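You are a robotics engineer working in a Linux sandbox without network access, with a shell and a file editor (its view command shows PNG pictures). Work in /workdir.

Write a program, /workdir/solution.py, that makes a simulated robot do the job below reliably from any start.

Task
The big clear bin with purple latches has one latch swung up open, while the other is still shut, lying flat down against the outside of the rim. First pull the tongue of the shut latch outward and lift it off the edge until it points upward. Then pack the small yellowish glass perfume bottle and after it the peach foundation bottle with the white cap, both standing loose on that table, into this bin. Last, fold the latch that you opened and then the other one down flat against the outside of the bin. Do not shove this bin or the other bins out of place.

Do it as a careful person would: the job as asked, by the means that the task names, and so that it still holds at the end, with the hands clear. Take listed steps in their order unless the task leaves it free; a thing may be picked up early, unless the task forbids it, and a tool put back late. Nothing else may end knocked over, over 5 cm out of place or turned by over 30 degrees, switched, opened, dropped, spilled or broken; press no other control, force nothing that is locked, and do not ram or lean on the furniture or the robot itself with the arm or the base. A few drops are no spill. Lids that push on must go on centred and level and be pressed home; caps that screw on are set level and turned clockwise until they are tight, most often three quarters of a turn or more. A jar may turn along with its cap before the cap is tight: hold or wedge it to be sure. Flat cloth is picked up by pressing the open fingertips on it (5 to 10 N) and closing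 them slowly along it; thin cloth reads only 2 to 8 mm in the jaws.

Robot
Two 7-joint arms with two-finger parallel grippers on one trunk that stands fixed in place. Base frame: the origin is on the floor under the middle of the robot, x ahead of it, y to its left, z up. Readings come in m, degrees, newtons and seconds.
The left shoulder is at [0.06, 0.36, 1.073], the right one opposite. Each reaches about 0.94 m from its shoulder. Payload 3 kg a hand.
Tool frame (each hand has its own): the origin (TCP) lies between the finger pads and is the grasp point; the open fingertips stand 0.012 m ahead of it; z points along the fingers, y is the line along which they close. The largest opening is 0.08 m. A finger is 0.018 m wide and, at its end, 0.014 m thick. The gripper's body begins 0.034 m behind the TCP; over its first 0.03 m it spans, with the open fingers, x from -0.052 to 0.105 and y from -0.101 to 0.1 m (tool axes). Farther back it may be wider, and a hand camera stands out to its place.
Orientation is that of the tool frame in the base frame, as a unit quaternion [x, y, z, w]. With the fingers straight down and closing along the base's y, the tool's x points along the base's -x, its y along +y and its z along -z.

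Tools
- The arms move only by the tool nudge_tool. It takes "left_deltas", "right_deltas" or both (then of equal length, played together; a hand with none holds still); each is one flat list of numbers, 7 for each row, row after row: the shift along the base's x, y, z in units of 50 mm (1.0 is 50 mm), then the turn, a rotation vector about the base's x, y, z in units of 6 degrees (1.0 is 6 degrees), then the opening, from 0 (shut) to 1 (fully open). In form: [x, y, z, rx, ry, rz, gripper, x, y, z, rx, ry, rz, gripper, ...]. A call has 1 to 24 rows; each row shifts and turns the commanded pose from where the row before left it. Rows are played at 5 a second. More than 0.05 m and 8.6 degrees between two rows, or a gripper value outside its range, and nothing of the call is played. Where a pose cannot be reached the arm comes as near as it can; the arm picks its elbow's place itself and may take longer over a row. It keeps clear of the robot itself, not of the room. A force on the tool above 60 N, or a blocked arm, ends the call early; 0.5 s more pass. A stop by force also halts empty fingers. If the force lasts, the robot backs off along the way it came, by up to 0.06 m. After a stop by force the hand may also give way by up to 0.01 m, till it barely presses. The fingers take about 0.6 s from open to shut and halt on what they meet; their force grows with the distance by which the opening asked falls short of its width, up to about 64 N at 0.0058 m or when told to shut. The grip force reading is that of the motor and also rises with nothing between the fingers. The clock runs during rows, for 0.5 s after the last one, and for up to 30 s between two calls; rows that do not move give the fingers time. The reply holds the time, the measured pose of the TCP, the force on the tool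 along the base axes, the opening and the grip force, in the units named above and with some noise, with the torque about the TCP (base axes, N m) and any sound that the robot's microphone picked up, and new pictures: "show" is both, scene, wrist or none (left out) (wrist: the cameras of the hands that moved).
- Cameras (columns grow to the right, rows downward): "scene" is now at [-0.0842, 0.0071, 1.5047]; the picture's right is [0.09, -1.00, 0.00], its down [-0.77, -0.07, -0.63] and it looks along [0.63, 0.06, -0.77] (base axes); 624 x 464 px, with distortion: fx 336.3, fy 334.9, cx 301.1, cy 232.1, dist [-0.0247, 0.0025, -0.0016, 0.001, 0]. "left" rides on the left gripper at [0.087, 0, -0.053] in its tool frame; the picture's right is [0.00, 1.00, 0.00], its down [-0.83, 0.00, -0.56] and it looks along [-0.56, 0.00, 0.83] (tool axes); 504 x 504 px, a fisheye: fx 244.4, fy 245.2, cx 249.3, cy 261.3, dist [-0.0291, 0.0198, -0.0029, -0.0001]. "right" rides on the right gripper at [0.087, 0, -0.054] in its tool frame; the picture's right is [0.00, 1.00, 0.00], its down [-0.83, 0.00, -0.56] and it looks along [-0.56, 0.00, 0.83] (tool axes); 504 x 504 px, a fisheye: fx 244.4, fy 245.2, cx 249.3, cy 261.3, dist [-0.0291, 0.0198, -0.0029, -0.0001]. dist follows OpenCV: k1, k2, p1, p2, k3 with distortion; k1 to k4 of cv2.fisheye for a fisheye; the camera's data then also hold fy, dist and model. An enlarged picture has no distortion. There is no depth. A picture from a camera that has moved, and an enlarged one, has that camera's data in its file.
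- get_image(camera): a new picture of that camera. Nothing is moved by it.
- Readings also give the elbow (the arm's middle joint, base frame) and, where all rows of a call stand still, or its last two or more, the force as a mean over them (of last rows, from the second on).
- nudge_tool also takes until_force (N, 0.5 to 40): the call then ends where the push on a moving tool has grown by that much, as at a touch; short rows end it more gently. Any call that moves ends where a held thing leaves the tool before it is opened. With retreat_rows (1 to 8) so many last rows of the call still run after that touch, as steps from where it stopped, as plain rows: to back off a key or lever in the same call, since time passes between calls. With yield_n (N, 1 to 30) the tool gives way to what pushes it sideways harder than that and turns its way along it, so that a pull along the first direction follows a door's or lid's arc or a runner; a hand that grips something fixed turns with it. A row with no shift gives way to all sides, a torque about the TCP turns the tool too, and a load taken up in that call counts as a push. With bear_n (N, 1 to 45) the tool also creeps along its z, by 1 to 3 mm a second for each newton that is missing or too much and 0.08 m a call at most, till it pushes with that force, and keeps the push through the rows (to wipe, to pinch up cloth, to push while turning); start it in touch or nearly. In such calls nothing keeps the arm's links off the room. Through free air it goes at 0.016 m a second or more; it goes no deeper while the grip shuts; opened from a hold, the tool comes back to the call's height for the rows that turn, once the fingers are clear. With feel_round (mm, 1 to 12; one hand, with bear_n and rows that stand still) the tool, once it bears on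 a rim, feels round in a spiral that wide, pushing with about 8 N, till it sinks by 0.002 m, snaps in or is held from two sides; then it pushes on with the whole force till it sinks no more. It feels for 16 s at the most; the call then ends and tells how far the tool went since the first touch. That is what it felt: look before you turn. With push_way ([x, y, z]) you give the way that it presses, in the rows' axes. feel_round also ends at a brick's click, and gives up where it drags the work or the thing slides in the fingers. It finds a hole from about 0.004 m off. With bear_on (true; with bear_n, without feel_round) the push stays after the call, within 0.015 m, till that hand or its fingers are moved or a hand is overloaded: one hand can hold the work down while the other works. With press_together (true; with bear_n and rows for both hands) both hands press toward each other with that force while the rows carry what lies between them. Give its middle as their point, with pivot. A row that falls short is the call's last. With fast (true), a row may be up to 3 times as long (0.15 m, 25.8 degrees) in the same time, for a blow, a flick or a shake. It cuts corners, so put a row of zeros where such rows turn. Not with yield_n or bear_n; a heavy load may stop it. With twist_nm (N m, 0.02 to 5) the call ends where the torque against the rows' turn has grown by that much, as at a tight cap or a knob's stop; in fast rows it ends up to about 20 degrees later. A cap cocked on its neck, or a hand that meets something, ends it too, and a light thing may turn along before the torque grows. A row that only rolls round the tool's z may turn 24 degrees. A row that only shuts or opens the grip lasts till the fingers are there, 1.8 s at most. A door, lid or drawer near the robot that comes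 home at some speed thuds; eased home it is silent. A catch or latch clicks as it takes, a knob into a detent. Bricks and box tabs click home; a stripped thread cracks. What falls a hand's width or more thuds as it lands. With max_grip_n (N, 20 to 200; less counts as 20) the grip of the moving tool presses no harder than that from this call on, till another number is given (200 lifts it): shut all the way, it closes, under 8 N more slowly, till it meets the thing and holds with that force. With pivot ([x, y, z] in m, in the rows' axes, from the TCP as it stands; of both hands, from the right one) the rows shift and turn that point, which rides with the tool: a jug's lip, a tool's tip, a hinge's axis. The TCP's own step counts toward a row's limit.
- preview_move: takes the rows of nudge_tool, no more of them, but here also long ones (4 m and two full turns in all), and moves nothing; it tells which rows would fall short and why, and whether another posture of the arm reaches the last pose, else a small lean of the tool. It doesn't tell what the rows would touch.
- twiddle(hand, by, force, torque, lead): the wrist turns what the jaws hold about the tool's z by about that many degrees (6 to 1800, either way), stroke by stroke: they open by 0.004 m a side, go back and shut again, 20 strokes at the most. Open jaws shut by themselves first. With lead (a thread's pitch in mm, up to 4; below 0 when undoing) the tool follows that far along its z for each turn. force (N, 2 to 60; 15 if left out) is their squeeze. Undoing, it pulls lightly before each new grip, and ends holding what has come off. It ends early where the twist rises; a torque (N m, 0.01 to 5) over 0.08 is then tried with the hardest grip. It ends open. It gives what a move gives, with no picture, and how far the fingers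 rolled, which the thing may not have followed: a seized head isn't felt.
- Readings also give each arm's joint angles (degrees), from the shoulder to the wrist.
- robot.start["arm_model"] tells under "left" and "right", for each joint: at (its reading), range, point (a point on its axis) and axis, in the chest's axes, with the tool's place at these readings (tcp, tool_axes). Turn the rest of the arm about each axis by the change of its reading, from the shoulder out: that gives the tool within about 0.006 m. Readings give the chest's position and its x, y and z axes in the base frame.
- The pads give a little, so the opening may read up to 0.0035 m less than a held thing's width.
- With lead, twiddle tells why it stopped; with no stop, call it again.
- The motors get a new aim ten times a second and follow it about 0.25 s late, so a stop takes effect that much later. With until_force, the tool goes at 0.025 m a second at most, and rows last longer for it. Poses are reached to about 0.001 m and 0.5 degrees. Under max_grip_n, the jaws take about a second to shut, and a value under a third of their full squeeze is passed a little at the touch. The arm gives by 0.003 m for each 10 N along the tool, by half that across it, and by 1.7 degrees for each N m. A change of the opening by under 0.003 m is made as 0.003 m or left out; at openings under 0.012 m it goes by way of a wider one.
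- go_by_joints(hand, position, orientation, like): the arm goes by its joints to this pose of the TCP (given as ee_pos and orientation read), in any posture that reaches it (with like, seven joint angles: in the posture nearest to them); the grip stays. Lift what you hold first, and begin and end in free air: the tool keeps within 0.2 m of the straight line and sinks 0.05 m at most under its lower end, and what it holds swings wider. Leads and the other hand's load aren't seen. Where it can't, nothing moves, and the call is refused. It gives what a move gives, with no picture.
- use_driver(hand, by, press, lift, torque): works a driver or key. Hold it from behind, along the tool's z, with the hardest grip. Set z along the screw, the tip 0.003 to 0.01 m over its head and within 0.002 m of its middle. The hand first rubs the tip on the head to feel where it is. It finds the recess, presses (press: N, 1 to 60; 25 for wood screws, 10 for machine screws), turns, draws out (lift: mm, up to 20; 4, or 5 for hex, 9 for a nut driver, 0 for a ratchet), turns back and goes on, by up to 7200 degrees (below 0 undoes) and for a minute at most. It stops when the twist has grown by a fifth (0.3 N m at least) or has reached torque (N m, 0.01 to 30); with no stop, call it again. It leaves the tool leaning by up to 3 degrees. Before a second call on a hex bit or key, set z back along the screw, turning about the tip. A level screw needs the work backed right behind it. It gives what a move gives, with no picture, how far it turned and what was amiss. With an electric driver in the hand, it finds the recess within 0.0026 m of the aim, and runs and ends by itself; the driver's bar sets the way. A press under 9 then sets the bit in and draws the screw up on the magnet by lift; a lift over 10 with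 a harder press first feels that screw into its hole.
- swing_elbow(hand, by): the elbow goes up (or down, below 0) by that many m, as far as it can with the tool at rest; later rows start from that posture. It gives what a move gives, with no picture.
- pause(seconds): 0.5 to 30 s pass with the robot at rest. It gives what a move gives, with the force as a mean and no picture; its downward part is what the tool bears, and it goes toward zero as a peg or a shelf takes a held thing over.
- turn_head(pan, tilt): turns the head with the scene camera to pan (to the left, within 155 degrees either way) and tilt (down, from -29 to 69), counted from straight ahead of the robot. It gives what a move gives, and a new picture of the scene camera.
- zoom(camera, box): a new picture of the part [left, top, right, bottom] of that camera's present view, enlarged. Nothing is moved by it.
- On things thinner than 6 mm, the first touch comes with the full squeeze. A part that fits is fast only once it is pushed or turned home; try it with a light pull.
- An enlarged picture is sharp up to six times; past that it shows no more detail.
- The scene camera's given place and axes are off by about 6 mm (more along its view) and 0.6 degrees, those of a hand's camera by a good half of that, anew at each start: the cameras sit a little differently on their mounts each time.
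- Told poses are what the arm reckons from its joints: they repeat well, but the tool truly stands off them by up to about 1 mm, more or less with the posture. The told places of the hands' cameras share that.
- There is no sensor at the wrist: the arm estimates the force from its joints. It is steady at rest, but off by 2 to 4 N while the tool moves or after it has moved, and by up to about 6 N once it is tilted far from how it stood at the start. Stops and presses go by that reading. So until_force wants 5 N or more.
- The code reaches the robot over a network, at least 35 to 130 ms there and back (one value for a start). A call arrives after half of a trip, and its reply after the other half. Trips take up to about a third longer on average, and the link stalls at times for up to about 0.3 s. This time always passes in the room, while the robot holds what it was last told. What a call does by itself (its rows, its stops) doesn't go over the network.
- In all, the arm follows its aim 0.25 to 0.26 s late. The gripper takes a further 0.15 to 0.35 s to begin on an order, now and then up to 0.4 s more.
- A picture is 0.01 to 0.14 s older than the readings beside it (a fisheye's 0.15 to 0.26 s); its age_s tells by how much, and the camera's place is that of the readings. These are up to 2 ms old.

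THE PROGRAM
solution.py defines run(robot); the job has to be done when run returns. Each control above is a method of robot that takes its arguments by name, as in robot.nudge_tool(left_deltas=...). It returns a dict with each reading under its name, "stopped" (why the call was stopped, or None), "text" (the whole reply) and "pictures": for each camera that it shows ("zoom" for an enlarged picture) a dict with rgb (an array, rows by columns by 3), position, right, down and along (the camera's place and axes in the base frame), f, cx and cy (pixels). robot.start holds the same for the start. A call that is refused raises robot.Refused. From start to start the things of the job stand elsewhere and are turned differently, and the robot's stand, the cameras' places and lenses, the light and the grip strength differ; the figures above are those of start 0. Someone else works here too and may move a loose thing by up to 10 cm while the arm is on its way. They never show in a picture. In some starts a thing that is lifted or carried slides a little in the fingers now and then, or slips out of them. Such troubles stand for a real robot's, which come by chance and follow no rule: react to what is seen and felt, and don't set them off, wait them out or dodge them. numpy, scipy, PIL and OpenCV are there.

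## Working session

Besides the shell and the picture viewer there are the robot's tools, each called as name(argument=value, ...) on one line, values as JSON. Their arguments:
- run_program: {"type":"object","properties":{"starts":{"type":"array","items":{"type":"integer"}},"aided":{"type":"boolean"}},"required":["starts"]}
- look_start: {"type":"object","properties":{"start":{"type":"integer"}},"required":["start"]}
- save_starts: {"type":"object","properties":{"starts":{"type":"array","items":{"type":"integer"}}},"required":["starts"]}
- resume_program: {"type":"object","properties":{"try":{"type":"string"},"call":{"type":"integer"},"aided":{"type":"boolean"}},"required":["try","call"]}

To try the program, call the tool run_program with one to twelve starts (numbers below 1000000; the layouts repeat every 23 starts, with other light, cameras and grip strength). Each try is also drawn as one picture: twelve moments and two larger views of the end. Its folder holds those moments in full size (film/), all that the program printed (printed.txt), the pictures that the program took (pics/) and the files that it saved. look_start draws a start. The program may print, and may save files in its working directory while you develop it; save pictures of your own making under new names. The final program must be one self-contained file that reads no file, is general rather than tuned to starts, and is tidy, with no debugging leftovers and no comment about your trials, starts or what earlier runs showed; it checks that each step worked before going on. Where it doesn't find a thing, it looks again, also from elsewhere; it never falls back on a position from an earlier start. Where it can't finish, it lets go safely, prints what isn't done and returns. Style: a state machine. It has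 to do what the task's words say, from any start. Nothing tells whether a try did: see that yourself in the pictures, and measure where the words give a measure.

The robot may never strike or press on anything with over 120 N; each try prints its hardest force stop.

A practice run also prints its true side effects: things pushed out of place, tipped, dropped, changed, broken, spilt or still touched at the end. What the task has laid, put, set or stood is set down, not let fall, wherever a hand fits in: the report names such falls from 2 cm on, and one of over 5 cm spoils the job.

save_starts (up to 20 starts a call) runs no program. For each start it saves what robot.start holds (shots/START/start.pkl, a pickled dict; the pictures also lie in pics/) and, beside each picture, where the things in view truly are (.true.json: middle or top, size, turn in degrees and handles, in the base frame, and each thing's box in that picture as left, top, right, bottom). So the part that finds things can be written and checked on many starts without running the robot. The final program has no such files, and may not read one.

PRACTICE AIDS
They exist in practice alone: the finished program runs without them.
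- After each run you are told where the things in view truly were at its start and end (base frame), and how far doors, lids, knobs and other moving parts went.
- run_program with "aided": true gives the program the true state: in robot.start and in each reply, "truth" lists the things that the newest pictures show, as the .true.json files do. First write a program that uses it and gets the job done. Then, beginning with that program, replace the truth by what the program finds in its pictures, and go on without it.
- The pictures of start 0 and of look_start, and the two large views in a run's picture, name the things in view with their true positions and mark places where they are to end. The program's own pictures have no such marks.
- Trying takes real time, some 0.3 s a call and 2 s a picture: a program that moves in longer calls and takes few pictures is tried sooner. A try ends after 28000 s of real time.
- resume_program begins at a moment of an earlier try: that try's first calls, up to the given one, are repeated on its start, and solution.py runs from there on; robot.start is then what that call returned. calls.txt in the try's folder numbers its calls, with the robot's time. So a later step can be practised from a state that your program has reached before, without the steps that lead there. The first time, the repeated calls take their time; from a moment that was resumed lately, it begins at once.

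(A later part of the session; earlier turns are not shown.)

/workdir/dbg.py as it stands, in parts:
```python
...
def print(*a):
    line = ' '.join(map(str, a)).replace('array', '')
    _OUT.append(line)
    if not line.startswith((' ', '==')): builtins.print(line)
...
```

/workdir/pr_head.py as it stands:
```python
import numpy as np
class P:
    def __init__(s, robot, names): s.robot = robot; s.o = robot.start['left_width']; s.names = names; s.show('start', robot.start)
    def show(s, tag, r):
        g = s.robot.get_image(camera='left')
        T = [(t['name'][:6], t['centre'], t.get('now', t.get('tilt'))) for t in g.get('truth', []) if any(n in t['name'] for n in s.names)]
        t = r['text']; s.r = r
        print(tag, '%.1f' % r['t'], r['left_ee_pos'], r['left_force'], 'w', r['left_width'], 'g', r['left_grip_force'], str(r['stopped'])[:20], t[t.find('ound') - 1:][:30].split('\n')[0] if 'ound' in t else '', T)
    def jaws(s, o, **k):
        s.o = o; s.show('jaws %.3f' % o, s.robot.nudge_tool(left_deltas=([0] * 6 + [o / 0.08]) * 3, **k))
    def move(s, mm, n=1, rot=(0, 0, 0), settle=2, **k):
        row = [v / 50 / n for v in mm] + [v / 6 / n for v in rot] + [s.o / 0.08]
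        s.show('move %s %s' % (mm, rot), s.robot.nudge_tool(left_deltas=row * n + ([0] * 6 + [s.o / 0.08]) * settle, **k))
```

run_program(starts=[303239,293139,485519,240185,507139,570740,144077,533800,137062,220021,414362,555902])

```text
start 303239: the program ran to its end; ended at 424 s after 319 calls; force stops 0; side effects: none; picture: runs/092_start303239/film.png
truly, at the start (base frame, m): purple bin latch middle [0.689, 0.168, 0.905], turned to 0.0 degrees (shut 0.0, open 180.0); slim perfume bottle middle [0.75, -0.004, 0.781], turned -151.0 degrees; brow kit bin middle [0.671, 0.355, 0.826], turned 5.0 degrees; peach foundation bottle middle [0.652, -0.246, 0.795], turned 114.0 degrees; purple bin latch middle [0.654, 0.542, 0.922], turned to 180.0 degrees (shut 0.0, open 180.0)
truly, at the end (base frame, m): purple bin latch middle [0.688, 0.171, 0.905], turned to 0.0 degrees (shut 0.0, open 180.0); slim perfume bottle middle [0.692, 0.414, 0.833], turned -87.0 degrees; brow kit bin middle [0.671, 0.358, 0.826], turned 5.0 degrees; peach foundation bottle middle [0.623, 0.417, 0.847], turned -45.0 degrees; purple bin latch middle [0.653, 0.546, 0.905], turned to 0.0 degrees (shut 0.0, open 180.0); wand concealer bag middle [0.446, 0.825, 0.893], turned -19.0 degrees; wand concealer bag middle [0.287, 0.792, 0.831], turned 169.0 degrees; wand concealer bag middle [0.319, 0.895, 0.887], turned 4.0 degrees; wand concealer bag middle [0.41, 0.802, 0.838], turned 5.0 degrees
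truly, parts that move: purple bin latch turns from 0 (shut) to 180 (open) degrees: 0 at the start, 0 to 0.1 on the way, 0.1 at the end; purple bin latch turns from 0 (shut) to 180 (open) degrees: 180 at the start, 180 to 180 on the way, 180 at the end; purple bin latch turns from 0 (shut) to 180 (open) degrees: 0 at the start, 0 to 0 on the way, 0 at the end; purple bin latch turns from 0 (shut) to 180 (open) degrees: 180 at the start, 180 to 180 on the way, 180 at the end; purple bin latch turns from 0 (shut) to 180 (open) degrees: 21.3 at the start, 0 to 180 on the way, 0 at the end; purple bin latch turns from 0 (shut) to 180 (open) degrees: 180 at the start, 180 to 180 on the way, 180 at the end; purple bin latch turns from 0 (shut) to 180 (open) degrees: 180 at the start, 10.9 to 180 on the way, 10.9 at the end; purple bin latch turns from 0 (shut) to 180 (open) degrees: 180 at the start, -0 to 180 on the way, 0 at the end
Done.

start 293139: the program ran to its end; ended at 464 s after 344 calls; force stops 0; side effects: none; picture: runs/092_start293139/film.png
truly, at the start (base frame, m): purple bin latch middle [0.706, 0.111, 0.9], turned to 0.0 degrees (shut 0.0, open 180.0); slim perfume bottle middle [0.725, -0.099, 0.777], turned -75.0 degrees; brow kit bin middle [0.685, 0.298, 0.822], turned 6.0 degrees; peach foundation bottle middle [0.775, -0.224, 0.791], turned 75.0 degrees; purple bin latch middle [0.665, 0.485, 0.917], turned to 180.0 degrees (shut 0.0, open 180.0); cream brow kit middle [0.638, 0.358, 0.778], turned 114.0 degrees
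truly, at the end (base frame, m): purple bin latch middle [0.706, 0.111, 0.9], turned to 0.0 degrees (shut 0.0, open 180.0); slim perfume bottle middle [0.707, 0.353, 0.829], turned -9.0 degrees; brow kit bin middle [0.685, 0.298, 0.822], turned 6.0 degrees; peach foundation bottle middle [0.639, 0.355, 0.843], turned 169.0 degrees; purple bin latch middle [0.664, 0.485, 0.9], turned to 0.0 degrees (shut 0.0, open 180.0); wand concealer bag middle [0.293, 0.727, 0.827], turned 169.0 degrees
truly, parts that move: purple bin latch turns from 0 (shut) to 180 (open) degrees: 0 at the start, 0 to 180 on the way, 0 at the end; purple bin latch turns from 0 (shut) to 180 (open) degrees: 180 at the start, 1.5 to 180 on the way, 1.5 at the end; purple bin latch turns from 0 (shut) to 180 (open) degrees: -0 at the start, -0 to -0 on the way, 0 at the end; purple bin latch turns from 0 (shut) to 180 (open) degrees: -0 at the start, -0 to -0 on the way, 0 at the end
Done.

start 485519: the program ran to its end; ended at 523 s after 378 calls; force stops 0; side effects: none; picture: runs/092_start485519/film.png
truly, at the start (base frame, m): purple bin latch middle [0.757, 0.0, 0.915], turned to 0.0 degrees (shut 0.0, open 180.0); slim perfume bottle middle [0.621, -0.497, 0.792], turned 75.0 degrees; brow kit bin middle [0.768, 0.187, 0.837], turned -4.0 degrees; peach foundation bottle middle [0.719, -0.408, 0.806], turned -81.0 degrees; purple bin latch middle [0.78, 0.375, 0.932], turned to 180.0 degrees (shut 0.0, open 180.0)
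truly, at the end (base frame, m): purple bin latch middle [0.757, 0.0, 0.915], turned to 0.0 degrees (shut 0.0, open 180.0); slim perfume bottle middle [0.799, 0.24, 0.844], turned 78.0 degrees; brow kit bin middle [0.768, 0.188, 0.837], turned -4.0 degrees; peach foundation bottle middle [0.729, 0.255, 0.858], turned -43.0 degrees; purple bin latch middle [0.78, 0.376, 0.915], turned to 0.0 degrees (shut 0.0, open 180.0)
truly, parts that move: purple bin latch turns from 0 (shut) to 180 (open) degrees: 0 at the start, 0 to 0 on the way, 0 at the end; purple bin latch turns from 0 (shut) to 180 (open) degrees: 180 at the start, 10.7 to 180 on the way, 10.7 at the end; purple bin latch turns from 0 (shut) to 180 (open) degrees: 0.1 at the start, 0.1 to 125.1 on the way, 125.1 at the end; purple bin latch turns from 0 (shut) to 180 (open) degrees: 180 at the start, -0 to 180 on the way, 0 at the end; purple bin latch turns from 0 (shut) to 180 (open) degrees: 180 at the start, -0 to 180 on the way, 0 at the end; purple bin latch turns from 0 (shut) to 180 (open) degrees: 180 at the start, 11.3 to 180 on the way, 11.3 at the end; purple bin latch turns from 0 (shut) to 180 (open) degrees: 11 at the start, 11 to 11 on the way, 11 at the end
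Done.

start 240185: the program ran to its end; ended at 760 s after 540 calls; force stops 0; side effects: none; picture: runs/092_start240185/film.png
truly, at the start (base frame, m): purple bin latch middle [0.64, 0.071, 0.909], turned to 0.0 degrees (shut 0.0, open 180.0); slim perfume bottle middle [0.646, -0.31, 0.786], turned 153.0 degrees; brow kit bin middle [0.668, 0.257, 0.831], turned -8.0 degrees; peach foundation bottle middle [0.806, -0.096, 0.8], turned -9.0 degrees; purple bin latch middle [0.695, 0.443, 0.926], turned to 180.0 degrees (shut 0.0, open 180.0); cream brow kit middle [0.637, 0.327, 0.787], turned 99.0 degrees; mascara bag middle [0.626, 0.347, 0.763], turned 82.0 degrees; cream brow kit middle [0.706, 0.306, 0.787], turned 103.0 degrees; wand concealer bag middle [0.571, 0.719, 0.898], turned -26.0 degrees; mascara bag middle [0.603, 0.182, 0.799], turned 79.0 degrees; navy brow kit middle [0.685, 0.159, 0.823], turned 100.0 degrees; wand concealer bag middle [0.534, 0.7, 0.842], turned -3.0 degrees; mascara bag middle [0.734, 0.332, 0.763], turned 82.0 degrees
truly, at the end (base frame, m): purple bin latch middle [0.64, 0.071, 0.909], turned to 0.0 degrees (shut 0.0, open 180.0); slim perfume bottle middle [0.707, 0.304, 0.838], turned 165.0 degrees; brow kit bin middle [0.668, 0.257, 0.831], turned -8.0 degrees; peach foundation bottle middle [0.637, 0.326, 0.852], turned 100.0 degrees; purple bin latch middle [0.695, 0.443, 0.909], turned to 0.0 degrees (shut 0.0, open 180.0); wand concealer bag middle [0.455, 0.805, 0.891], turned -4.0 degrees; wand concealer bag middle [0.409, 0.707, 0.836], turned 161.0 degrees; wand concealer bag middle [0.571, 0.719, 0.898], turned -26.0 degrees; lip balm bag middle [0.27, 0.663, 0.788],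 turned 178.0 degrees; wand concealer bag middle [0.429, 0.83, 0.857], turned 173.0 degrees; wand concealer bag middle [0.314, 0.744, 0.796], turned -53.0 degrees; wand concealer bag middle [0.274, 0.736, 0.793], turned -91.0 degrees
truly, parts that move: purple bin latch turns from 0 (shut) to 180 (open) degrees: 0 at the start, 0 to 0 on the way, 0 at the end; purple bin latch turns from 0 (shut) to 180 (open) degrees: 180 at the start, -0 to 180 on the way, 0 at the end; purple bin latch turns from 0 (shut) to 180 (open) degrees: 0.5 at the start, -0 to 180 on the way, 0 at the end; purple bin latch turns from 0 (shut) to 180 (open) degrees: 180 at the start, 11.1 to 180 on the way, 11.1 at the end; purple bin latch turns from 0 (shut) to 180 (open) degrees: 2 at the start, 2 to 2 on the way, 2 at the end; purple bin latch turns from 0 (shut) to 180 (open) degrees: 180 at the start, 180 to 180 on the way, 180 at the end
STOW: the foundation bottle is not in the fingers
Done.

start 507139: the program ran to its end; ended at 525 s after 376 calls; force stops 0; side effects: none; picture: runs/092_start507139/film.png
truly, at the start (base frame, m): purple bin latch middle [0.757, 0.0, 0.915], turned to 0.0 degrees (shut 0.0, open 180.0); slim perfume bottle middle [0.621, -0.497, 0.792], turned 75.0 degrees; brow kit bin middle [0.768, 0.187, 0.837], turned -4.0 degrees; peach foundation bottle middle [0.719, -0.408, 0.806], turned -81.0 degrees; purple bin latch middle [0.78, 0.375, 0.932], turned to 180.0 degrees (shut 0.0, open 180.0); cream brow kit middle [0.732, 0.254, 0.793], turned 104.0 degrees; mascara bag middle [0.71, 0.107, 0.805], turned 83.0 degrees; mascara bag middle [0.719, 0.274, 0.769], turned 87.0 degrees; white brow kit middle [0.947,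 -0.189, 0.813], turned 96.0 degrees
truly, at the end (base frame, m): purple bin latch middle [0.757, 0.001, 0.915], turned to 0.0 degrees (shut 0.0, open 180.0); slim perfume bottle middle [0.807, 0.239, 0.844], turned 79.0 degrees; brow kit bin middle [0.769, 0.188, 0.837], turned -3.0 degrees; peach foundation bottle middle [0.737, 0.253, 0.858], turned -46.0 degrees; purple bin latch middle [0.78, 0.376, 0.915], turned to 0.0 degrees (shut 0.0, open 180.0); wand concealer bag middle [0.504, 0.776, 0.897], turned -5.0 degrees; wand concealer bag middle [0.455, 0.678, 0.841], turned 159.0 degrees; lip balm bag middle [0.315, 0.637, 0.794], turned 177.0 degrees; lip balm bag middle [0.248, 0.656, 0.796], turned -54.0 degrees; wand concealer bag middle [0.321, 0.711, 0.799], turned -92.0 degrees; wand concealer bag middle [0.36, 0.718, 0.802], turned -54.0 degrees; bagged bin middle [0.244, 0.716, 0.804], turned -4.0 degrees
truly, parts that move: purple bin latch turns from 0 (shut) to 180 (open) degrees: 0 at the start, 0 to 0 on the way, 0 at the end; purple bin latch turns from 0 (shut) to 180 (open) degrees: 180 at the start, 180 to 180 on the way, 180 at the end; purple bin latch turns from 0 (shut) to 180 (open) degrees: 0.2 at the start, 0.2 to 0.2 on the way, 0.2 at the end; purple bin latch turns from 0 (shut) to 180 (open) degrees: 180 at the start, -0 to 180 on the way, 0 at the end; purple bin latch turns from 0 (shut) to 180 (open) degrees: 26.6 at the start, 0 to 119.8 on the way, 0 at the end; purple bin latch turns from 0 (shut) to 180 (open) degrees: 180 at the start, -0 to 180 on the way, 0 at the end; purple bin latch turns from 0 (shut) to 180 (open) degrees: 180 at the start, 11 to 180 on the way, 11 at the end
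Done.

start 570740: the program ran to its end; ended at 492 s after 353 calls; force stops 0; side effects: none; picture: runs/092_start570740/film.png
truly, at the start (base frame, m): purple bin latch middle [0.722, 0.105, 0.914], turned to 0.0 degrees (shut 0.0, open 180.0); slim perfume bottle middle [0.837, -0.3, 0.791], turned -16.0 degrees; brow kit bin middle [0.717, 0.293, 0.836], turned 2.0 degrees; peach foundation bottle middle [0.671, -0.248, 0.805], turned 68.0 degrees; purple bin latch middle [0.713, 0.481, 0.931], turned to 180.0 degrees (shut 0.0, open 180.0); mascara bag middle [0.667, 0.207, 0.804], turned 88.0 degrees
truly, at the end (base frame, m): purple bin latch middle [0.722, 0.104, 0.914], turned to 0.0 degrees (shut 0.0, open 180.0); slim perfume bottle middle [0.743, 0.348, 0.843], turned 130.0 degrees; brow kit bin middle [0.717, 0.292, 0.836], turned 2.0 degrees; peach foundation bottle middle [0.674, 0.357, 0.857], turned -97.0 degrees; purple bin latch middle [0.712, 0.48, 0.914], turned to 0.0 degrees (shut 0.0, open 180.0); wand concealer bag middle [0.363, 0.754, 0.84], turned 165.0 degrees; wand concealer bag middle [0.402, 0.855, 0.896], turned 0.0 degrees; wand concealer bag middle [0.523, 0.776, 0.903], turned -23.0 degrees; wand concealer bag middle [0.487, 0.755, 0.847], turned 1.0 degrees; lip balm bag middle [0.226, 0.701, 0.793], turned -178.0 degrees; wand concealer bag middle [0.163, 0.81, 0.842], turned 14.0 degrees; wand concealer bag middle [0.374, 0.878, 0.862], turned 176.0 degrees
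truly, parts that move: purple bin latch turns from 0 (shut) to 180 (open) degrees: 0 at the start, 0 to 180 on the way, 13.3 at the end; purple bin latch turns from 0 (shut) to 180 (open) degrees: 180 at the start, 180 to 180 on the way, 180 at the end; purple bin latch turns from 0 (shut) to 180 (open) degrees: 10.9 at the start, 10.9 to 10.9 on the way, 10.9 at the end; purple bin latch turns from 0 (shut) to 180 (open) degrees: 180 at the start, 11.4 to 180 on the way, 11.4 at the end; purple bin latch turns from 0 (shut) to 180 (open) degrees: -0 at the start, -0 to -0 on the way, 0 at the end; purple bin latch turns from 0 (shut) to 180 (open) degrees: 0 at the start, 0 to 0 on the way, 0 at the end; purple bin latch turns from 0 (shut) to 180 (open) degrees: 11.1 at the start, 11.1 to 11.1 on the way, 11.1 at the end; purple bin latch turns from 0 (shut) to 180 (open) degrees: 3.6 at the start, 3.6 to 3.6 on the way, 3.6 at the end
Done.

start 144077: the program ran to its end; ended at 614 s after 422 calls; force stops 2, the hardest at 60 N; side effects: none; picture: runs/092_start144077/film.png
truly, at the start (base frame, m): purple bin latch middle [0.726, 0.125, 0.91], turned to 0.0 degrees (shut 0.0, open 180.0); slim perfume bottle middle [0.792, -0.259, 0.786], turned -115.0 degrees; brow kit bin middle [0.71, 0.313, 0.831], turned 5.0 degrees; peach foundation bottle middle [0.833, -0.166, 0.8], turned 17.0 degrees; purple bin latch middle [0.694, 0.5, 0.927], turned to 180.0 degrees (shut 0.0, open 180.0)
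truly, at the end (base frame, m): purple bin latch middle [0.733, 0.125, 0.91], turned to 0.0 degrees (shut 0.0, open 180.0); slim perfume bottle middle [0.737, 0.369, 0.838], turned -23.0 degrees; brow kit bin middle [0.713, 0.312, 0.831], turned 6.0 degrees; peach foundation bottle middle [0.665, 0.371, 0.852], turned 61.0 degrees; purple bin latch middle [0.693, 0.499, 0.91], turned to 0.0 degrees (shut 0.0, open 180.0)
truly, parts that move: purple bin latch turns from 0 (shut) to 180 (open) degrees: 0 at the start, 0 to 0 on the way, 0 at the end; purple bin latch turns from 0 (shut) to 180 (open) degrees: 180 at the start, 180 to 180 on the way, 180 at the end; purple bin latch turns from 0 (shut) to 180 (open) degrees: 0.1 at the start, 0.1 to 180 on the way, 11.7 at the end; purple bin latch turns from 0 (shut) to 180 (open) degrees: 180 at the start, 180 to 180 on the way, 180 at the end; purple bin latch turns from 0 (shut) to 180 (open) degrees: -0 at the start, -0 to -0 on the way, 0 at the end; purple bin latch turns from 0 (shut) to 180 (open) degrees: 180 at the start, 8.6 to 180 on the way, 11.7 at the end; purple bin latch turns from 0 (shut) to 180 (open) degrees: 0 at the start, 0 to 0 on the way, 0 at the end; purple bin latch turns from 0 (shut) to 180 (open) degrees: -0 at the start, -0 to -0 on the way, 0 at the end
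Done.

start 533800: the program ran to its end; ended at 450 s after 344 calls; force stops 0; side effects: none; picture: runs/092_start533800/film.png
truly, at the start (base frame, m): purple bin latch middle [0.693, 0.134, 0.909], turned to 0.0 degrees (shut 0.0, open 180.0); slim perfume bottle middle [0.61, -0.303, 0.786], turned 156.0 degrees; brow kit bin middle [0.682, 0.322, 0.831], turned 3.0 degrees; peach foundation bottle middle [0.562, -0.211, 0.8], turned 1.0 degrees; purple bin latch middle [0.67, 0.509, 0.926], turned to 180.0 degrees (shut 0.0, open 180.0); navy brow kit middle [0.719, 0.229, 0.823], turned 111.0 degrees; mascara bag middle [0.634, 0.235, 0.799], turned 90.0 degrees
truly, at the end (base frame, m): purple bin latch middle [0.693, 0.134, 0.909], turned to 0.0 degrees (shut 0.0, open 180.0); slim perfume bottle middle [0.708, 0.377, 0.838], turned -102.0 degrees; brow kit bin middle [0.682, 0.322, 0.831], turned 3.0 degrees; peach foundation bottle middle [0.634, 0.383, 0.852], turned 51.0 degrees; purple bin latch middle [0.67, 0.509, 0.909], turned to 0.0 degrees (shut 0.0, open 180.0); wand concealer bag middle [0.471, 0.798, 0.898], turned -21.0 degrees; wand concealer bag middle [0.311, 0.77, 0.835], turned 166.0 degrees; wand concealer bag middle [0.435, 0.776, 0.842], turned 3.0 degrees
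truly, parts that move: purple bin latch turns from 0 (shut) to 180 (open) degrees: 0 at the start, 0 to 180 on the way, 0 at the end; purple bin latch turns from 0 (shut) to 180 (open) degrees: 180 at the start, -0 to 180 on the way, 0 at the end; purple bin latch turns from 0 (shut) to 180 (open) degrees: 180 at the start, 180 to 180 on the way, 180 at the end; purple bin latch turns from 0 (shut) to 180 (open) degrees: 180 at the start, 11.3 to 180 on the way, 11.3 at the end
Done.

start 137062: the program ran to its end; ended at 794 s after 575 calls; force stops 0; side effects: none; picture: runs/092_start137062/film.png
truly, at the start (base frame, m): purple bin latch middle [0.726, 0.125, 0.91], turned to 0.0 degrees (shut 0.0, open 180.0); slim perfume bottle middle [0.792, -0.26, 0.786], turned -115.0 degrees; brow kit bin middle [0.71, 0.313, 0.831], turned 5.0 degrees; peach foundation bottle middle [0.833, -0.167, 0.8], turned 17.0 degrees; purple bin latch middle [0.694, 0.5, 0.927], turned to 180.0 degrees (shut 0.0, open 180.0); cream brow kit middle [0.664, 0.374, 0.787], turned 112.0 degrees; mascara bag middle [0.649, 0.391, 0.763], turned 96.0 degrees; mascara bag middle [0.664, 0.225, 0.799], turned 92.0 degrees; navy brow kit middle [0.749, 0.221, 0.823], turned 113.0 degrees; cream brow kit middle [0.736, 0.369, 0.787], turned 116.0 degrees
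truly, at the end (base frame, m): purple bin latch middle [0.723, 0.13, 0.91], turned to 0.0 degrees (shut 0.0, open 180.0); slim perfume bottle middle [0.734, 0.371, 0.838], turned -116.0 degrees; brow kit bin middle [0.708, 0.318, 0.831], turned 5.0 degrees; peach foundation bottle middle [0.663, 0.376, 0.852], turned 60.0 degrees; purple bin latch middle [0.692, 0.505, 0.91], turned to 0.0 degrees (shut 0.0, open 180.0); wand concealer bag middle [0.488, 0.784, 0.899], turned -19.0 degrees; wand concealer bag middle [0.329, 0.752, 0.836], turned 168.0 degrees; wand concealer bag middle [0.362, 0.856, 0.892], turned 3.0 degrees; wand concealer bag middle [0.453, 0.761, 0.843], turned 4.0 degrees
truly, parts that move: purple bin latch turns from 0 (shut) to 180 (open) degrees: 0 at the start, 0 to 0 on the way, 0 at the end; purple bin latch turns from 0 (shut) to 180 (open) degrees: 180 at the start, 180 to 180 on the way, 180 at the end; purple bin latch turns from 0 (shut) to 180 (open) degrees: 0 at the start, 0 to 0 on the way, 0 at the end; purple bin latch turns from 0 (shut) to 180 (open) degrees: 0.7 at the start, 0.7 to 0.7 on the way, 0.7 at the end; purple bin latch turns from 0 (shut) to 180 (open) degrees: 180 at the start, 180 to 180 on the way, 180 at the end; purple bin latch turns from 0 (shut) to 180 (open) degrees: 27.2 at the start, 25.9 to 124.6 on the way, 124.6 at the end; purple bin latch turns from 0 (shut) to 180 (open) degrees: 180 at the start, 180 to 180 on the way, 180 at the end; purple bin latch turns from 0 (shut) to 180 (open) degrees: 180 at the start, 0 to 180 on the way, 0 at the end
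SET_ASIDE: the perfume bottle is not in the fingers
SET_ASIDE: the perfume bottle is not in the fingers
STOW: the perfume bottle is not in the fingers
Done.

start 220021: the program ran to its end; ended at 467 s after 348 calls; force stops 0; side effects: none; picture: runs/092_start220021/film.png
truly, at the start (base frame, m): purple bin latch middle [0.719, 0.104, 0.901], turned to 0.0 degrees (shut 0.0, open 180.0); slim perfume bottle middle [0.656, -0.177, 0.778], turned -2.0 degrees; brow kit bin middle [0.719, 0.292, 0.823], turned 0.0 degrees; peach foundation bottle middle [0.648, -0.329, 0.792], turned -46.0 degrees; purple bin latch middle [0.72, 0.48, 0.918], turned to 180.0 degrees (shut 0.0, open 180.0); cream brow kit middle [0.679, 0.356, 0.779], turned 107.0 degrees; mascara bag middle [0.665, 0.375, 0.755], turned 91.0 degrees; brick lipstick middle [0.762, -0.401, 0.807], turned 85.0 degrees; brick lipstick middle [0.789, -0.406, 0.822], turned 19.0 degrees; cream brow kit middle [0.75, 0.346, 0.779], turned 111.0 degrees; mascara bag middle [0.666, 0.208, 0.791], turned 87.0 degrees; brick lipstick middle [0.766, -0.384, 0.774], turned -8.0 degrees; brick lipstick middle [0.817, -0.393, 0.801], turned 19.0 degrees; navy brow kit middle [0.751, 0.197, 0.815], turned 108.0 degrees; wand concealer bag middle [0.539, 0.781, 0.89], turned -24.0 degrees; white brow kit middle [0.92, -0.074, 0.799], turned 99.0 degrees
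truly, at the end (base frame, m): purple bin latch middle [0.721, 0.106, 0.901], turned to 0.0 degrees (shut 0.0, open 180.0); slim perfume bottle middle [0.747, 0.347, 0.83], turned 69.0 degrees; brow kit bin middle [0.72, 0.294, 0.823], turned 0.0 degrees; peach foundation bottle middle [0.679, 0.357, 0.844], turned 10.0 degrees; purple bin latch middle [0.719, 0.482, 0.901], turned to 0.0 degrees (shut 0.0, open 180.0)
truly, parts that move: purple bin latch turns from 0 (shut) to 180 (open) degrees: 0 at the start, 0 to 0 on the way, 0 at the end; purple bin latch turns from 0 (shut) to 180 (open) degrees: 180 at the start, 180 to 180 on the way, 180 at the end; purple bin latch turns from 0 (shut) to 180 (open) degrees: 0.1 at the start, 0.1 to 23.2 on the way, 23.2 at the end; purple bin latch turns from 0 (shut) to 180 (open) degrees: 180 at the start, 180 to 180 on the way, 180 at the end; purple bin latch turns from 0 (shut) to 180 (open) degrees: 15.8 at the start, 0 to 121.9 on the way, 0 at the end; purple bin latch turns from 0 (shut) to 180 (open) degrees: 180 at the start, -0 to 180 on the way, 0 at the end; purple bin latch turns from 0 (shut) to 180 (open) degrees: 180 at the start, 180 to 180 on the way, 180 at the end; purple bin latch turns from 0 (shut) to 180 (open) degrees: 11.1 at the start, 11.1 to 11.1 on the way, 11.1 at the end
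Done.

start 414362: the program ran to its end; ended at 462 s after 344 calls; force stops 0; side effects: none; picture: runs/092_start414362/film.png
truly, at the start (base frame, m): purple bin latch middle [0.728, 0.08, 0.906], turned to 0.0 degrees (shut 0.0, open 180.0); slim perfume bottle middle [0.647, -0.033, 0.782], turned -28.0 degrees; brow kit bin middle [0.735, 0.268, 0.827], turned -2.0 degrees; peach foundation bottle middle [0.645, -0.298, 0.796], turned 135.0 degrees; purple bin latch middle [0.743, 0.455, 0.923], turned to 180.0 degrees (shut 0.0, open 180.0); cream brow kit middle [0.698, 0.334, 0.783], turned 105.0 degrees; mascara bag middle [0.684, 0.353, 0.759], turned 88.0 degrees; mascara bag middle [0.679, 0.186, 0.795], turned 85.0 degrees
truly, at the end (base frame, m): purple bin latch middle [0.727, 0.079, 0.906], turned to 0.0 degrees (shut 0.0, open 180.0); slim perfume bottle middle [0.769, 0.32, 0.834], turned -13.0 degrees; brow kit bin middle [0.735, 0.267, 0.827], turned -2.0 degrees; peach foundation bottle middle [0.698, 0.334, 0.848], turned -176.0 degrees; purple bin latch middle [0.743, 0.455, 0.906], turned to 0.0 degrees (shut 0.0, open 180.0)
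truly, parts that move: purple bin latch turns from 0 (shut) to 180 (open) degrees: 0 at the start, 0 to 0.1 on the way, 0.1 at the end; purple bin latch turns from 0 (shut) to 180 (open) degrees: 180 at the start, -0 to 180 on the way, 0 at the end; purple bin latch turns from 0 (shut) to 180 (open) degrees: 180 at the start, 180 to 180 on the way, 180 at the end; purple bin latch turns from 0 (shut) to 180 (open) degrees: 22.8 at the start, 11.4 to 180 on the way, 11.4 at the end; purple bin latch turns from 0 (shut) to 180 (open) degrees: 10.9 at the start, -0 to 10.9 on the way, 0 at the end; purple bin latch turns from 0 (shut) to 180 (open) degrees: 180 at the start, 11.3 to 180 on the way, 11.3 at the end; purple bin latch turns from 0 (shut) to 180 (open) degrees: 0 at the start, 0 to 0 on the way, 0 at the end
Done.

start 555902: the program ran to its end; ended at 975 s after 636 calls; force stops 0; side effects: none; picture: runs/092_start555902/film.png
truly, at the start (base frame, m): purple bin latch middle [0.654, 0.014, 0.911], turned to 0.0 degrees (shut 0.0, open 180.0); slim perfume bottle middle [0.564, -0.407, 0.787], turned -80.0 degrees; brow kit bin middle [0.67, 0.201, 0.832], turned -5.0 degrees; peach foundation bottle middle [0.765, -0.323, 0.801], turned -171.0 degrees; purple bin latch middle [0.685, 0.388, 0.928], turned to 180.0 degrees (shut 0.0, open 180.0); navy brow kit middle [0.693, 0.104, 0.824], turned 103.0 degrees; cream brow kit middle [0.635, 0.269, 0.788], turned 103.0 degrees; mascara bag middle [0.61, 0.122, 0.8], turned 82.0 degrees
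truly, at the end (base frame, m): purple bin latch middle [0.654, 0.013, 0.911], turned to 0.0 degrees (shut 0.0, open 180.0); slim perfume bottle middle [0.699, 0.252, 0.839], turned -36.0 degrees; brow kit bin middle [0.669, 0.201, 0.832], turned -5.0 degrees; peach foundation bottle middle [0.633, 0.268, 0.853], turned 47.0 degrees; purple bin latch middle [0.685, 0.388, 0.911], turned to 0.0 degrees (shut 0.0, open 180.0); wand concealer bag middle [0.17, 0.757, 0.912], turned 10.0 degrees; wand concealer bag middle [0.165, 0.755, 0.876], turned 101.0 degrees; wand concealer bag middle [0.474, 0.784, 0.893], turned -5.0 degrees; wand concealer bag middle [0.426, 0.686, 0.837], turned 160.0 degrees; wand concealer bag middle [0.232, 0.758, 0.839], turned 9.0 degrees; lip balm bag middle [0.286, 0.644, 0.79], turned 177.0 degrees; wand concealer bag middle [0.448, 0.809, 0.859], turned 172.0 degrees; wand concealer bag middle [0.331, 0.725, 0.797], turned -52.0 degrees; wand concealer bag middle [0.292, 0.718, 0.794], turned -92.0 degrees; wand concealer bag middle [0.588, 0.695, 0.9], turned -27.0 degrees; lip balm bag middle [0.219, 0.662, 0.791], turned -52.0 degrees
truly, parts that move: purple bin latch turns from 0 (shut) to 180 (open) degrees: 0 at the start, 0 to 180 on the way, 0 at the end; purple bin latch turns from 0 (shut) to 180 (open) degrees: 180 at the start, -0 to 180 on the way, 0 at the end; purple bin latch turns from 0 (shut) to 180 (open) degrees: 180 at the start, 11.5 to 180 on the way, 11.5 at the end; purple bin latch turns from 0 (shut) to 180 (open) degrees: 0 at the start, 0 to 0 on the way, 0 at the end
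STOW: the foundation bottle is not in the fingers
STOW: the foundation bottle is not in the fingers
Done.
```

```bash
cd /workdir && awk '$1>270 {printf "%s:%s:%s ", $1, $2, substr($4,1,1)} END {print ""}' runs/092_start144077/calls.txt | fold -w 220; cat pressdbg.py | head -40
```

```text
271:365.6:n 272:366.8:n 273:366.9:g 274:367.1:p 275:368.7:n 276:369.9:n 277:370.0:g 278:375.6:n 279:375.7:p 280:375.9:p 281:381.3:n 282:386.7:n 283:386.8:g 284:390.1:n 285:391.9:n 286:393.6:n 287:399.1:n 288:400.5:n 289:
407.0:n 290:411.3:n 291:412.4:n 292:414.0:n 293:415.6:n 294:416.9:n 295:417.0:p 296:418.4:n 297:421.2:n 298:421.3:g 299:421.5:p 300:423.1:n 301:424.3:n 302:424.4:g 303:424.5:p 304:426.1:n 305:427.4:n 306:427.5:g 307:428.
8:p 308:429.6:n 309:432.4:n 310:432.5:g 311:432.6:p 312:434.0:n 313:435.3:n 314:435.4:g 315:435.5:p 316:436.9:n 317:438.1:n 318:438.2:g 319:441.2:n 320:442.8:n 321:447.6:n 322:449.2:n 323:450.7:n 324:452.4:n 325:453.6:n 
326:455.0:n 327:456.4:n 328:457.8:n 329:457.9:p 330:459.2:n 331:462.4:n 332:462.5:g 333:462.6:p 334:464.2:n 335:465.4:n 336:465.6:g 337:465.7:p 338:467.1:n 339:468.3:n 340:468.4:g 341:472.0:n 342:475.0:n 343:480.5:n 344:
481.8:n 345:485.4:n 346:490.7:n 347:496.1:n 348:497.8:n 349:499.6:n 350:505.0:n 351:506.1:n 352:506.2:p 353:507.4:n 354:511.0:n 355:511.1:g 356:511.3:p 357:512.8:n 358:514.0:n 359:514.2:g 360:514.3:p 361:515.7:n 362:516.
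9:n 363:517.0:g 364:517.2:p 365:518.2:n 366:522.0:n 367:522.1:g 368:522.3:p 369:523.7:n 370:524.9:n 371:525.0:g 372:525.1:p 373:526.6:n 374:527.8:n 375:527.9:g 376:530.8:n 377:532.4:n 378:537.3:n 379:538.7:n 380:540.1:n 
381:541.9:n 382:543.1:n 383:544.7:n 384:546.1:n 385:547.6:n 386:547.7:p 387:548.9:n 388:552.5:n 389:552.6:g 390:552.8:p 391:554.2:n 392:555.4:n 393:555.5:g 394:555.6:p 395:557.1:n 396:558.3:n 397:558.4:g 398:561.7:n 399:
567.9:n 400:569.6:n 401:572.7:n 402:576.5:n 403:580.1:n 404:585.4:n 405:590.9:n 406:592.7:n 407:594.3:n 408:600.1:n 409:600.9:n 410:601.0:p 411:602.0:n 412:604.8:n 413:604.9:g 414:605.1:p 415:606.5:n 416:607.7:n 417:607.
8:g 418:608.0:p 419:609.4:n 420:610.6:n 421:610.7:g 422:614.0:n 

_st = shift_together
def shift_together(robot, shifts):
    _st(robot, shifts); r = next(iter(shifts)).reply; t = r['text']
    print('    press', [(np.array(r[s + '_ee_pos']), np.array(r[s + '_force']), r[s + '_width']) for s in ('left', 'right')], [(t['now'], t['pivot']) for t in r.get('truth', []) if 'pivot' in t], str(r['stopped'])[:40], t[t.find('ound') - 1:][:50].split('\n')[0] if 'ound' in t else '')
```

View /workdir/runs/092_start144077/film.png

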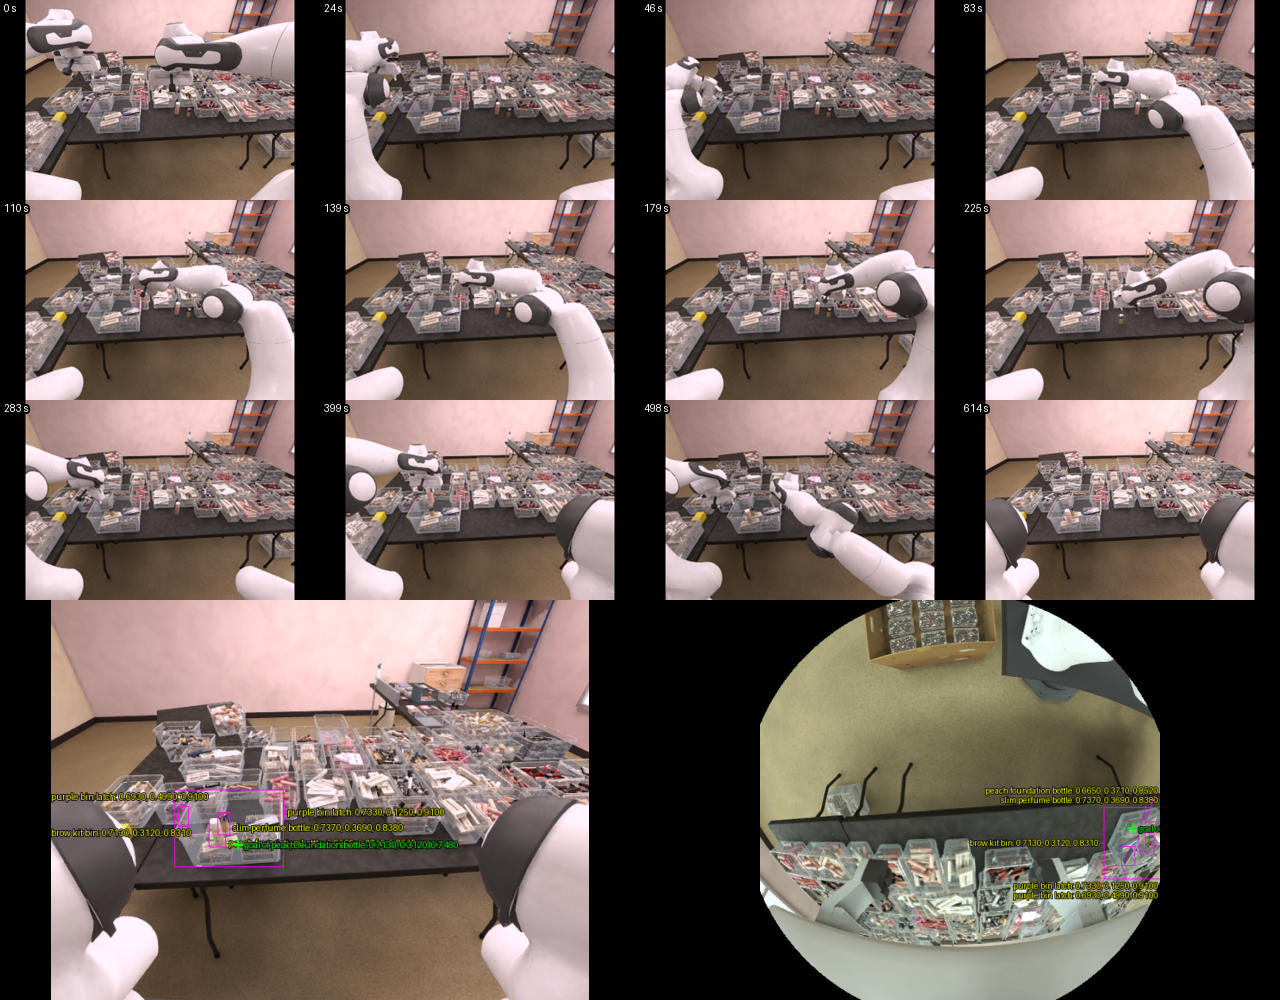

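```bash
cd /workdir && cat > pr2.py <<'EOF'
import numpy as np
def run(robot):
    out = np.array([0.085, -0.996, 0])
    def show(tag, r):
        g = robot.get_image(camera='scene')
        T = [(t['centre'][1], t.get('now')) for t in g.get('truth', []) if 'latch' in t['name']]
        t = r['text']
        print(tag, r['left_force'], r['right_force'], r['left_width'], r['right_width'], str(r['stopped'])[:30], t[t.find('ound') - 1:][:60].split('\n')[0] if 'ound' in t else '', [k for k in r if 'ound' in k], T)
    def step(mm, n):
        d = out * mm / 50 / n
        return robot.nudge_tool(left_deltas=[*d, 0, 0, 0, 1] * n, right_deltas=[*-d, 0, 0, 0, 1] * n)
    show(14, step(14, 10))
    for k in range(10):
        r = step(2, 2); show(16 + 2 * k, r)
        if r['stopped']: break
EOF
cp pr2.py solution.py
```

```text
(no output)
```

resume_program(try="092_start144077", call=345, aided=true)

```text
start 144077: the program ran to its end; ended at 500 s after 22 calls; force stops 0; side effects: bin latched is still touched; bin latched latch1 is still touched; picture: runs/093_start144077/film.png
truly, at the start (base frame, m): purple bin latch middle [0.726, 0.125, 0.91], turned to 0.0 degrees (shut 0.0, open 180.0); slim perfume bottle middle [0.792, -0.259, 0.786], turned -115.0 degrees; brow kit bin middle [0.71, 0.313, 0.831], turned 5.0 degrees; peach foundation bottle middle [0.833, -0.166, 0.8], turned 17.0 degrees; purple bin latch middle [0.694, 0.5, 0.927], turned to 180.0 degrees (shut 0.0, open 180.0)
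truly, at the end (base frame, m): purple bin latch middle [0.731, 0.125, 0.91], turned to -0.0 degrees (shut 0.0, open 180.0); slim perfume bottle middle [0.736, 0.369, 0.838], turned -24.0 degrees; brow kit bin middle [0.712, 0.312, 0.831], turned 6.0 degrees; peach foundation bottle middle [0.664, 0.371, 0.852], turned 61.0 degrees; purple bin latch middle [0.693, 0.499, 0.927], turned to 180.0 degrees (shut 0.0, open 180.0); navy brow kit middle [0.753, 0.22, 0.823], turned 114.0 degrees; mascara bag middle [0.668, 0.223, 0.799], turned 93.0 degrees; mascara bag middle [0.773, 0.232, 0.799], turned 96.0 degrees; cream brow kit middle [0.665, 0.372, 0.787], turned 113.0 degrees; mascara bag middle [0.666, 0.225, 0.763], turned 95.0 degrees; mascara bag middle [0.649, 0.389, 0.763], turned 97.0 degrees; mascara bag middle [0.774, 0.234, 0.763], turned 96.0 degrees; cream brow kit middle [0.737, 0.369, 0.787], turned 117.0 degrees; mascara bag middle [0.757, 0.4, 0.763], turned 97.0 degrees; blush lip balm middle [0.904, 0.191, 0.834], turned 0.0 degrees; peach lip balm middle [0.883, 0.183, 0.755], turned 5.0 degrees
truly, parts that move: purple bin latch turns from 0 (shut) to 180 (open) degrees: 0 at the start, 0 to 0 on the way, 0 at the end; purple bin latch turns from 0 (shut) to 180 (open) degrees: 180 at the start, 180 to 180 on the way, 180 at the end; purple bin latch turns from 0 (shut) to 180 (open) degrees: 0.1 at the start, 0.1 to 180 on the way, 8.9 at the end; purple bin latch turns from 0 (shut) to 180 (open) degrees: 180 at the start, 180 to 180 on the way, 180 at the end; purple bin latch turns from 0 (shut) to 180 (open) degrees: 8.3 at the start, 8.3 to 8.3 on the way, 8.3 at the end; purple bin latch turns from 0 (shut) to 180 (open) degrees: 180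 at the start, 180 to 180 on the way, 180 at the end; purple bin latch turns from 0 (shut) to 180 (open) degrees: 7.9 at the start, 7.9 to 7.9 on the way, 7.9 at the end; purple bin latch turns from 0 (shut) to 180 (open) degrees: 7.4 at the start, 1.1 to 7.4 on the way, 1.1 at the end
14 [0.1, 6.1, -0.7] [0.3, -1.3, -1.1] 0.0801 0.0801 None  [] [(0.124, 11.0), (0.501, 180.0)]
16 [1.1, 11.0, -0.9] [-1.6, -6.8, -0.1] 0.0801 0.0801 None  [] [(0.124, 10.4), (0.501, 180.0)]
18 [0.9, 14.6, -1.1] [-3.3, -8.9, 0.0] 0.0801 0.0801 None  [] [(0.124, 10.0), (0.501, 180.0)]
20 [0.8, 18.4, -1.7] [-2.4, -11.2, -0.1] 0.0801 0.0801 None  [] [(0.124, 9.6), (0.5, 180.0)]
22 [-1.5, 21.8, -3.8] [-2.4, -16.8, 0.8] 0.0801 0.0801 None  [] [(0.124, 8.9), (0.5, 180.0)]
24 [-1.6, 25.6, -4.3] [-1.6, -20.2, 0.7] 0.0801 0.0801 None  [] [(0.124, 8.3), (0.5, 180.0)]
26 [-1.0, 27.3, -5.2] [-2.6, -23.1, 0.5] 0.0801 0.0801 None  [] [(0.124, 7.9), (0.5, 180.0)]
28 [-0.8, 31.0, -5.7] [-1.8, -27.4, 0.3] 0.0801 0.0801 None  [] [(0.124, 7.4), (0.5, 180.0)]
30 [-1.8, 33.9, -5.7] [0.8, -26.1, -1.9] 0.0801 0.0801 None  [] [(0.125, 1.1), (0.499, 180.0)]
32 [-3.8, 35.3, -5.7] [2.1, -28.0, 0.2] 0.0801 0.0801 None  [] [(0.125, -0.0), (0.499, 180.0)]
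34 [-4.1, 38.4, -5.6] [1.6, -32.5, -1.6] 0.0801 0.0801 None  [] [(0.125, -0.0), (0.499, 180.0)]
```

resume_program(try="092_start144077", call=403, aided=true)

```text
start 144077: the program ran to its end; ended at 593 s after 20 calls; force stops 2, the hardest at 60 N; side effects: bin latched is still touched; bin latched latch2 is still touched; picture: runs/094_start144077/film.png
truly, at the start (base frame, m): purple bin latch middle [0.726, 0.125, 0.91], turned to 0.0 degrees (shut 0.0, open 180.0); slim perfume bottle middle [0.792, -0.259, 0.786], turned -115.0 degrees; brow kit bin middle [0.71, 0.313, 0.831], turned 5.0 degrees; peach foundation bottle middle [0.833, -0.166, 0.8], turned 17.0 degrees; purple bin latch middle [0.694, 0.5, 0.927], turned to 180.0 degrees (shut 0.0, open 180.0)
truly, at the end (base frame, m): purple bin latch middle [0.733, 0.124, 0.91], turned to 0.0 degrees (shut 0.0, open 180.0); slim perfume bottle middle [0.736, 0.369, 0.838], turned -23.0 degrees; brow kit bin middle [0.713, 0.311, 0.831], turned 6.0 degrees; peach foundation bottle middle [0.665, 0.371, 0.852], turned 61.0 degrees; purple bin latch middle [0.692, 0.498, 0.91], turned to -0.0 degrees (shut 0.0, open 180.0); mascara bag middle [0.669, 0.222, 0.799], turned 93.0 degrees; navy brow kit middle [0.754, 0.22, 0.823], turned 114.0 degrees; cream brow kit middle [0.666, 0.371, 0.787], turned 114.0 degrees; mascara bag middle [0.649, 0.388, 0.763], turned 97.0 degrees; cream brow kit middle [0.737, 0.368, 0.787], turned 117.0 degrees; mascara bag middle [0.668, 0.224, 0.763], turned 96.0 degrees; mascara bag middle [0.775, 0.232, 0.799], turned 97.0 degrees; mascara bag middle [0.758, 0.4, 0.763], turned 97.0 degrees; mascara bag middle [0.776, 0.234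, 0.763], turned 97.0 degrees; silver mascara middle [0.87, 0.5, 0.862], turned 24.0 degrees; black mascara middle [0.856, 0.583, 0.84], turned -137.0 degrees
truly, parts that move: purple bin latch turns from 0 (shut) to 180 (open) degrees: 0 at the start, 0 to 0 on the way, 0 at the end; purple bin latch turns from 0 (shut) to 180 (open) degrees: 180 at the start, 180 to 180 on the way, 180 at the end; purple bin latch turns from 0 (shut) to 180 (open) degrees: 11.7 at the start, 11.7 to 11.7 on the way, 11.7 at the end; purple bin latch turns from 0 (shut) to 180 (open) degrees: 180 at the start, 180 to 180 on the way, 180 at the end; purple bin latch turns from 0 (shut) to 180 (open) degrees: -0 at the start, -0 to -0 on the way, 0 at the end; purple bin latch turns from 0 (shut) to 180 (open) degrees: 180 at the start, 7.1 to 180 on the way, 7.1 at the end; purple bin latch turns from 0 (shut) to 180 (open) degrees: 0 at the start, 0 to 0 on the way, 0 at the end; purple bin latch turns from 0 (shut) to 180 (open) degrees: 0 at the start, 0 to 0 on the way, 0 at the end
14 [-2.4, 8.4, 0.1] [-2.4, -2.2, 0.8] 0.0801 0.0801 None  [] [(0.123, 0.0), (0.499, 10.5)]
16 [-1.6, 12.4, -2.4] [-2.6, -6.5, 0.9] 0.0801 0.0801 None  [] [(0.123, 0.0), (0.499, 10.1)]
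18 [-1.2, 14.6, -3.2] [-4.6, -10.6, 1.7] 0.0801 0.0801 None  [] [(0.123, 0.0), (0.499, 9.8)]
20 [-1.0, 18.0, -3.3] [-6.5, -15.2, 2.3] 0.0801 0.0801 None  [] [(0.123, 0.0), (0.499, 9.4)]
22 [-1.0, 21.6, -3.9] [-5.8, -18.5, 1.2] 0.0801 0.0801 None  [] [(0.123, 0.0), (0.498, 8.9)]
24 [0.0, 25.3, -5.1] [-6.3, -23.8, 1.8] 0.0801 0.0801 None  [] [(0.123, 0.0), (0.498, 8.4)]
26 [0.0, 26.9, -5.5] [-6.4, -27.5, 2.4] 0.0801 0.0801 None  [] [(0.123, 0.0), (0.498, 8.1)]
28 [0.2, 30.9, -5.8] [-4.5, -31.0, 3.3] 0.0801 0.0801 None  [] [(0.124, 0.0), (0.498, 7.6)]
30 [0.0, 34.6, -6.5] [-4.9, -35.1, 3.3] 0.0801 0.0801 None  [] [(0.124, 0.0), (0.498, 7.1)]
32 [1.6, -0.6, -0.3] [-1.2, 0.6, 0.0] 0.0798 0.0801 stopped in row 2 (left hand):   [] [(0.124, -0.0), (0.498, -0.0)]
```

```bash
cd /workdir && cat pr_head.py - > solution.py <<'EOF'
def run(robot):
    p = P(robot, ['latch'])
    p.jaws(0, max_grip_n=55); p.jaws(0, max_grip_n=70); p.jaws(0, max_grip_n=200); p.jaws(0)
    p.move((0, 0, -3), 2)
    p.move((0, 0, -3), 2)
    p.jaws(0.034)
EOF
```

```text
(no output)
```

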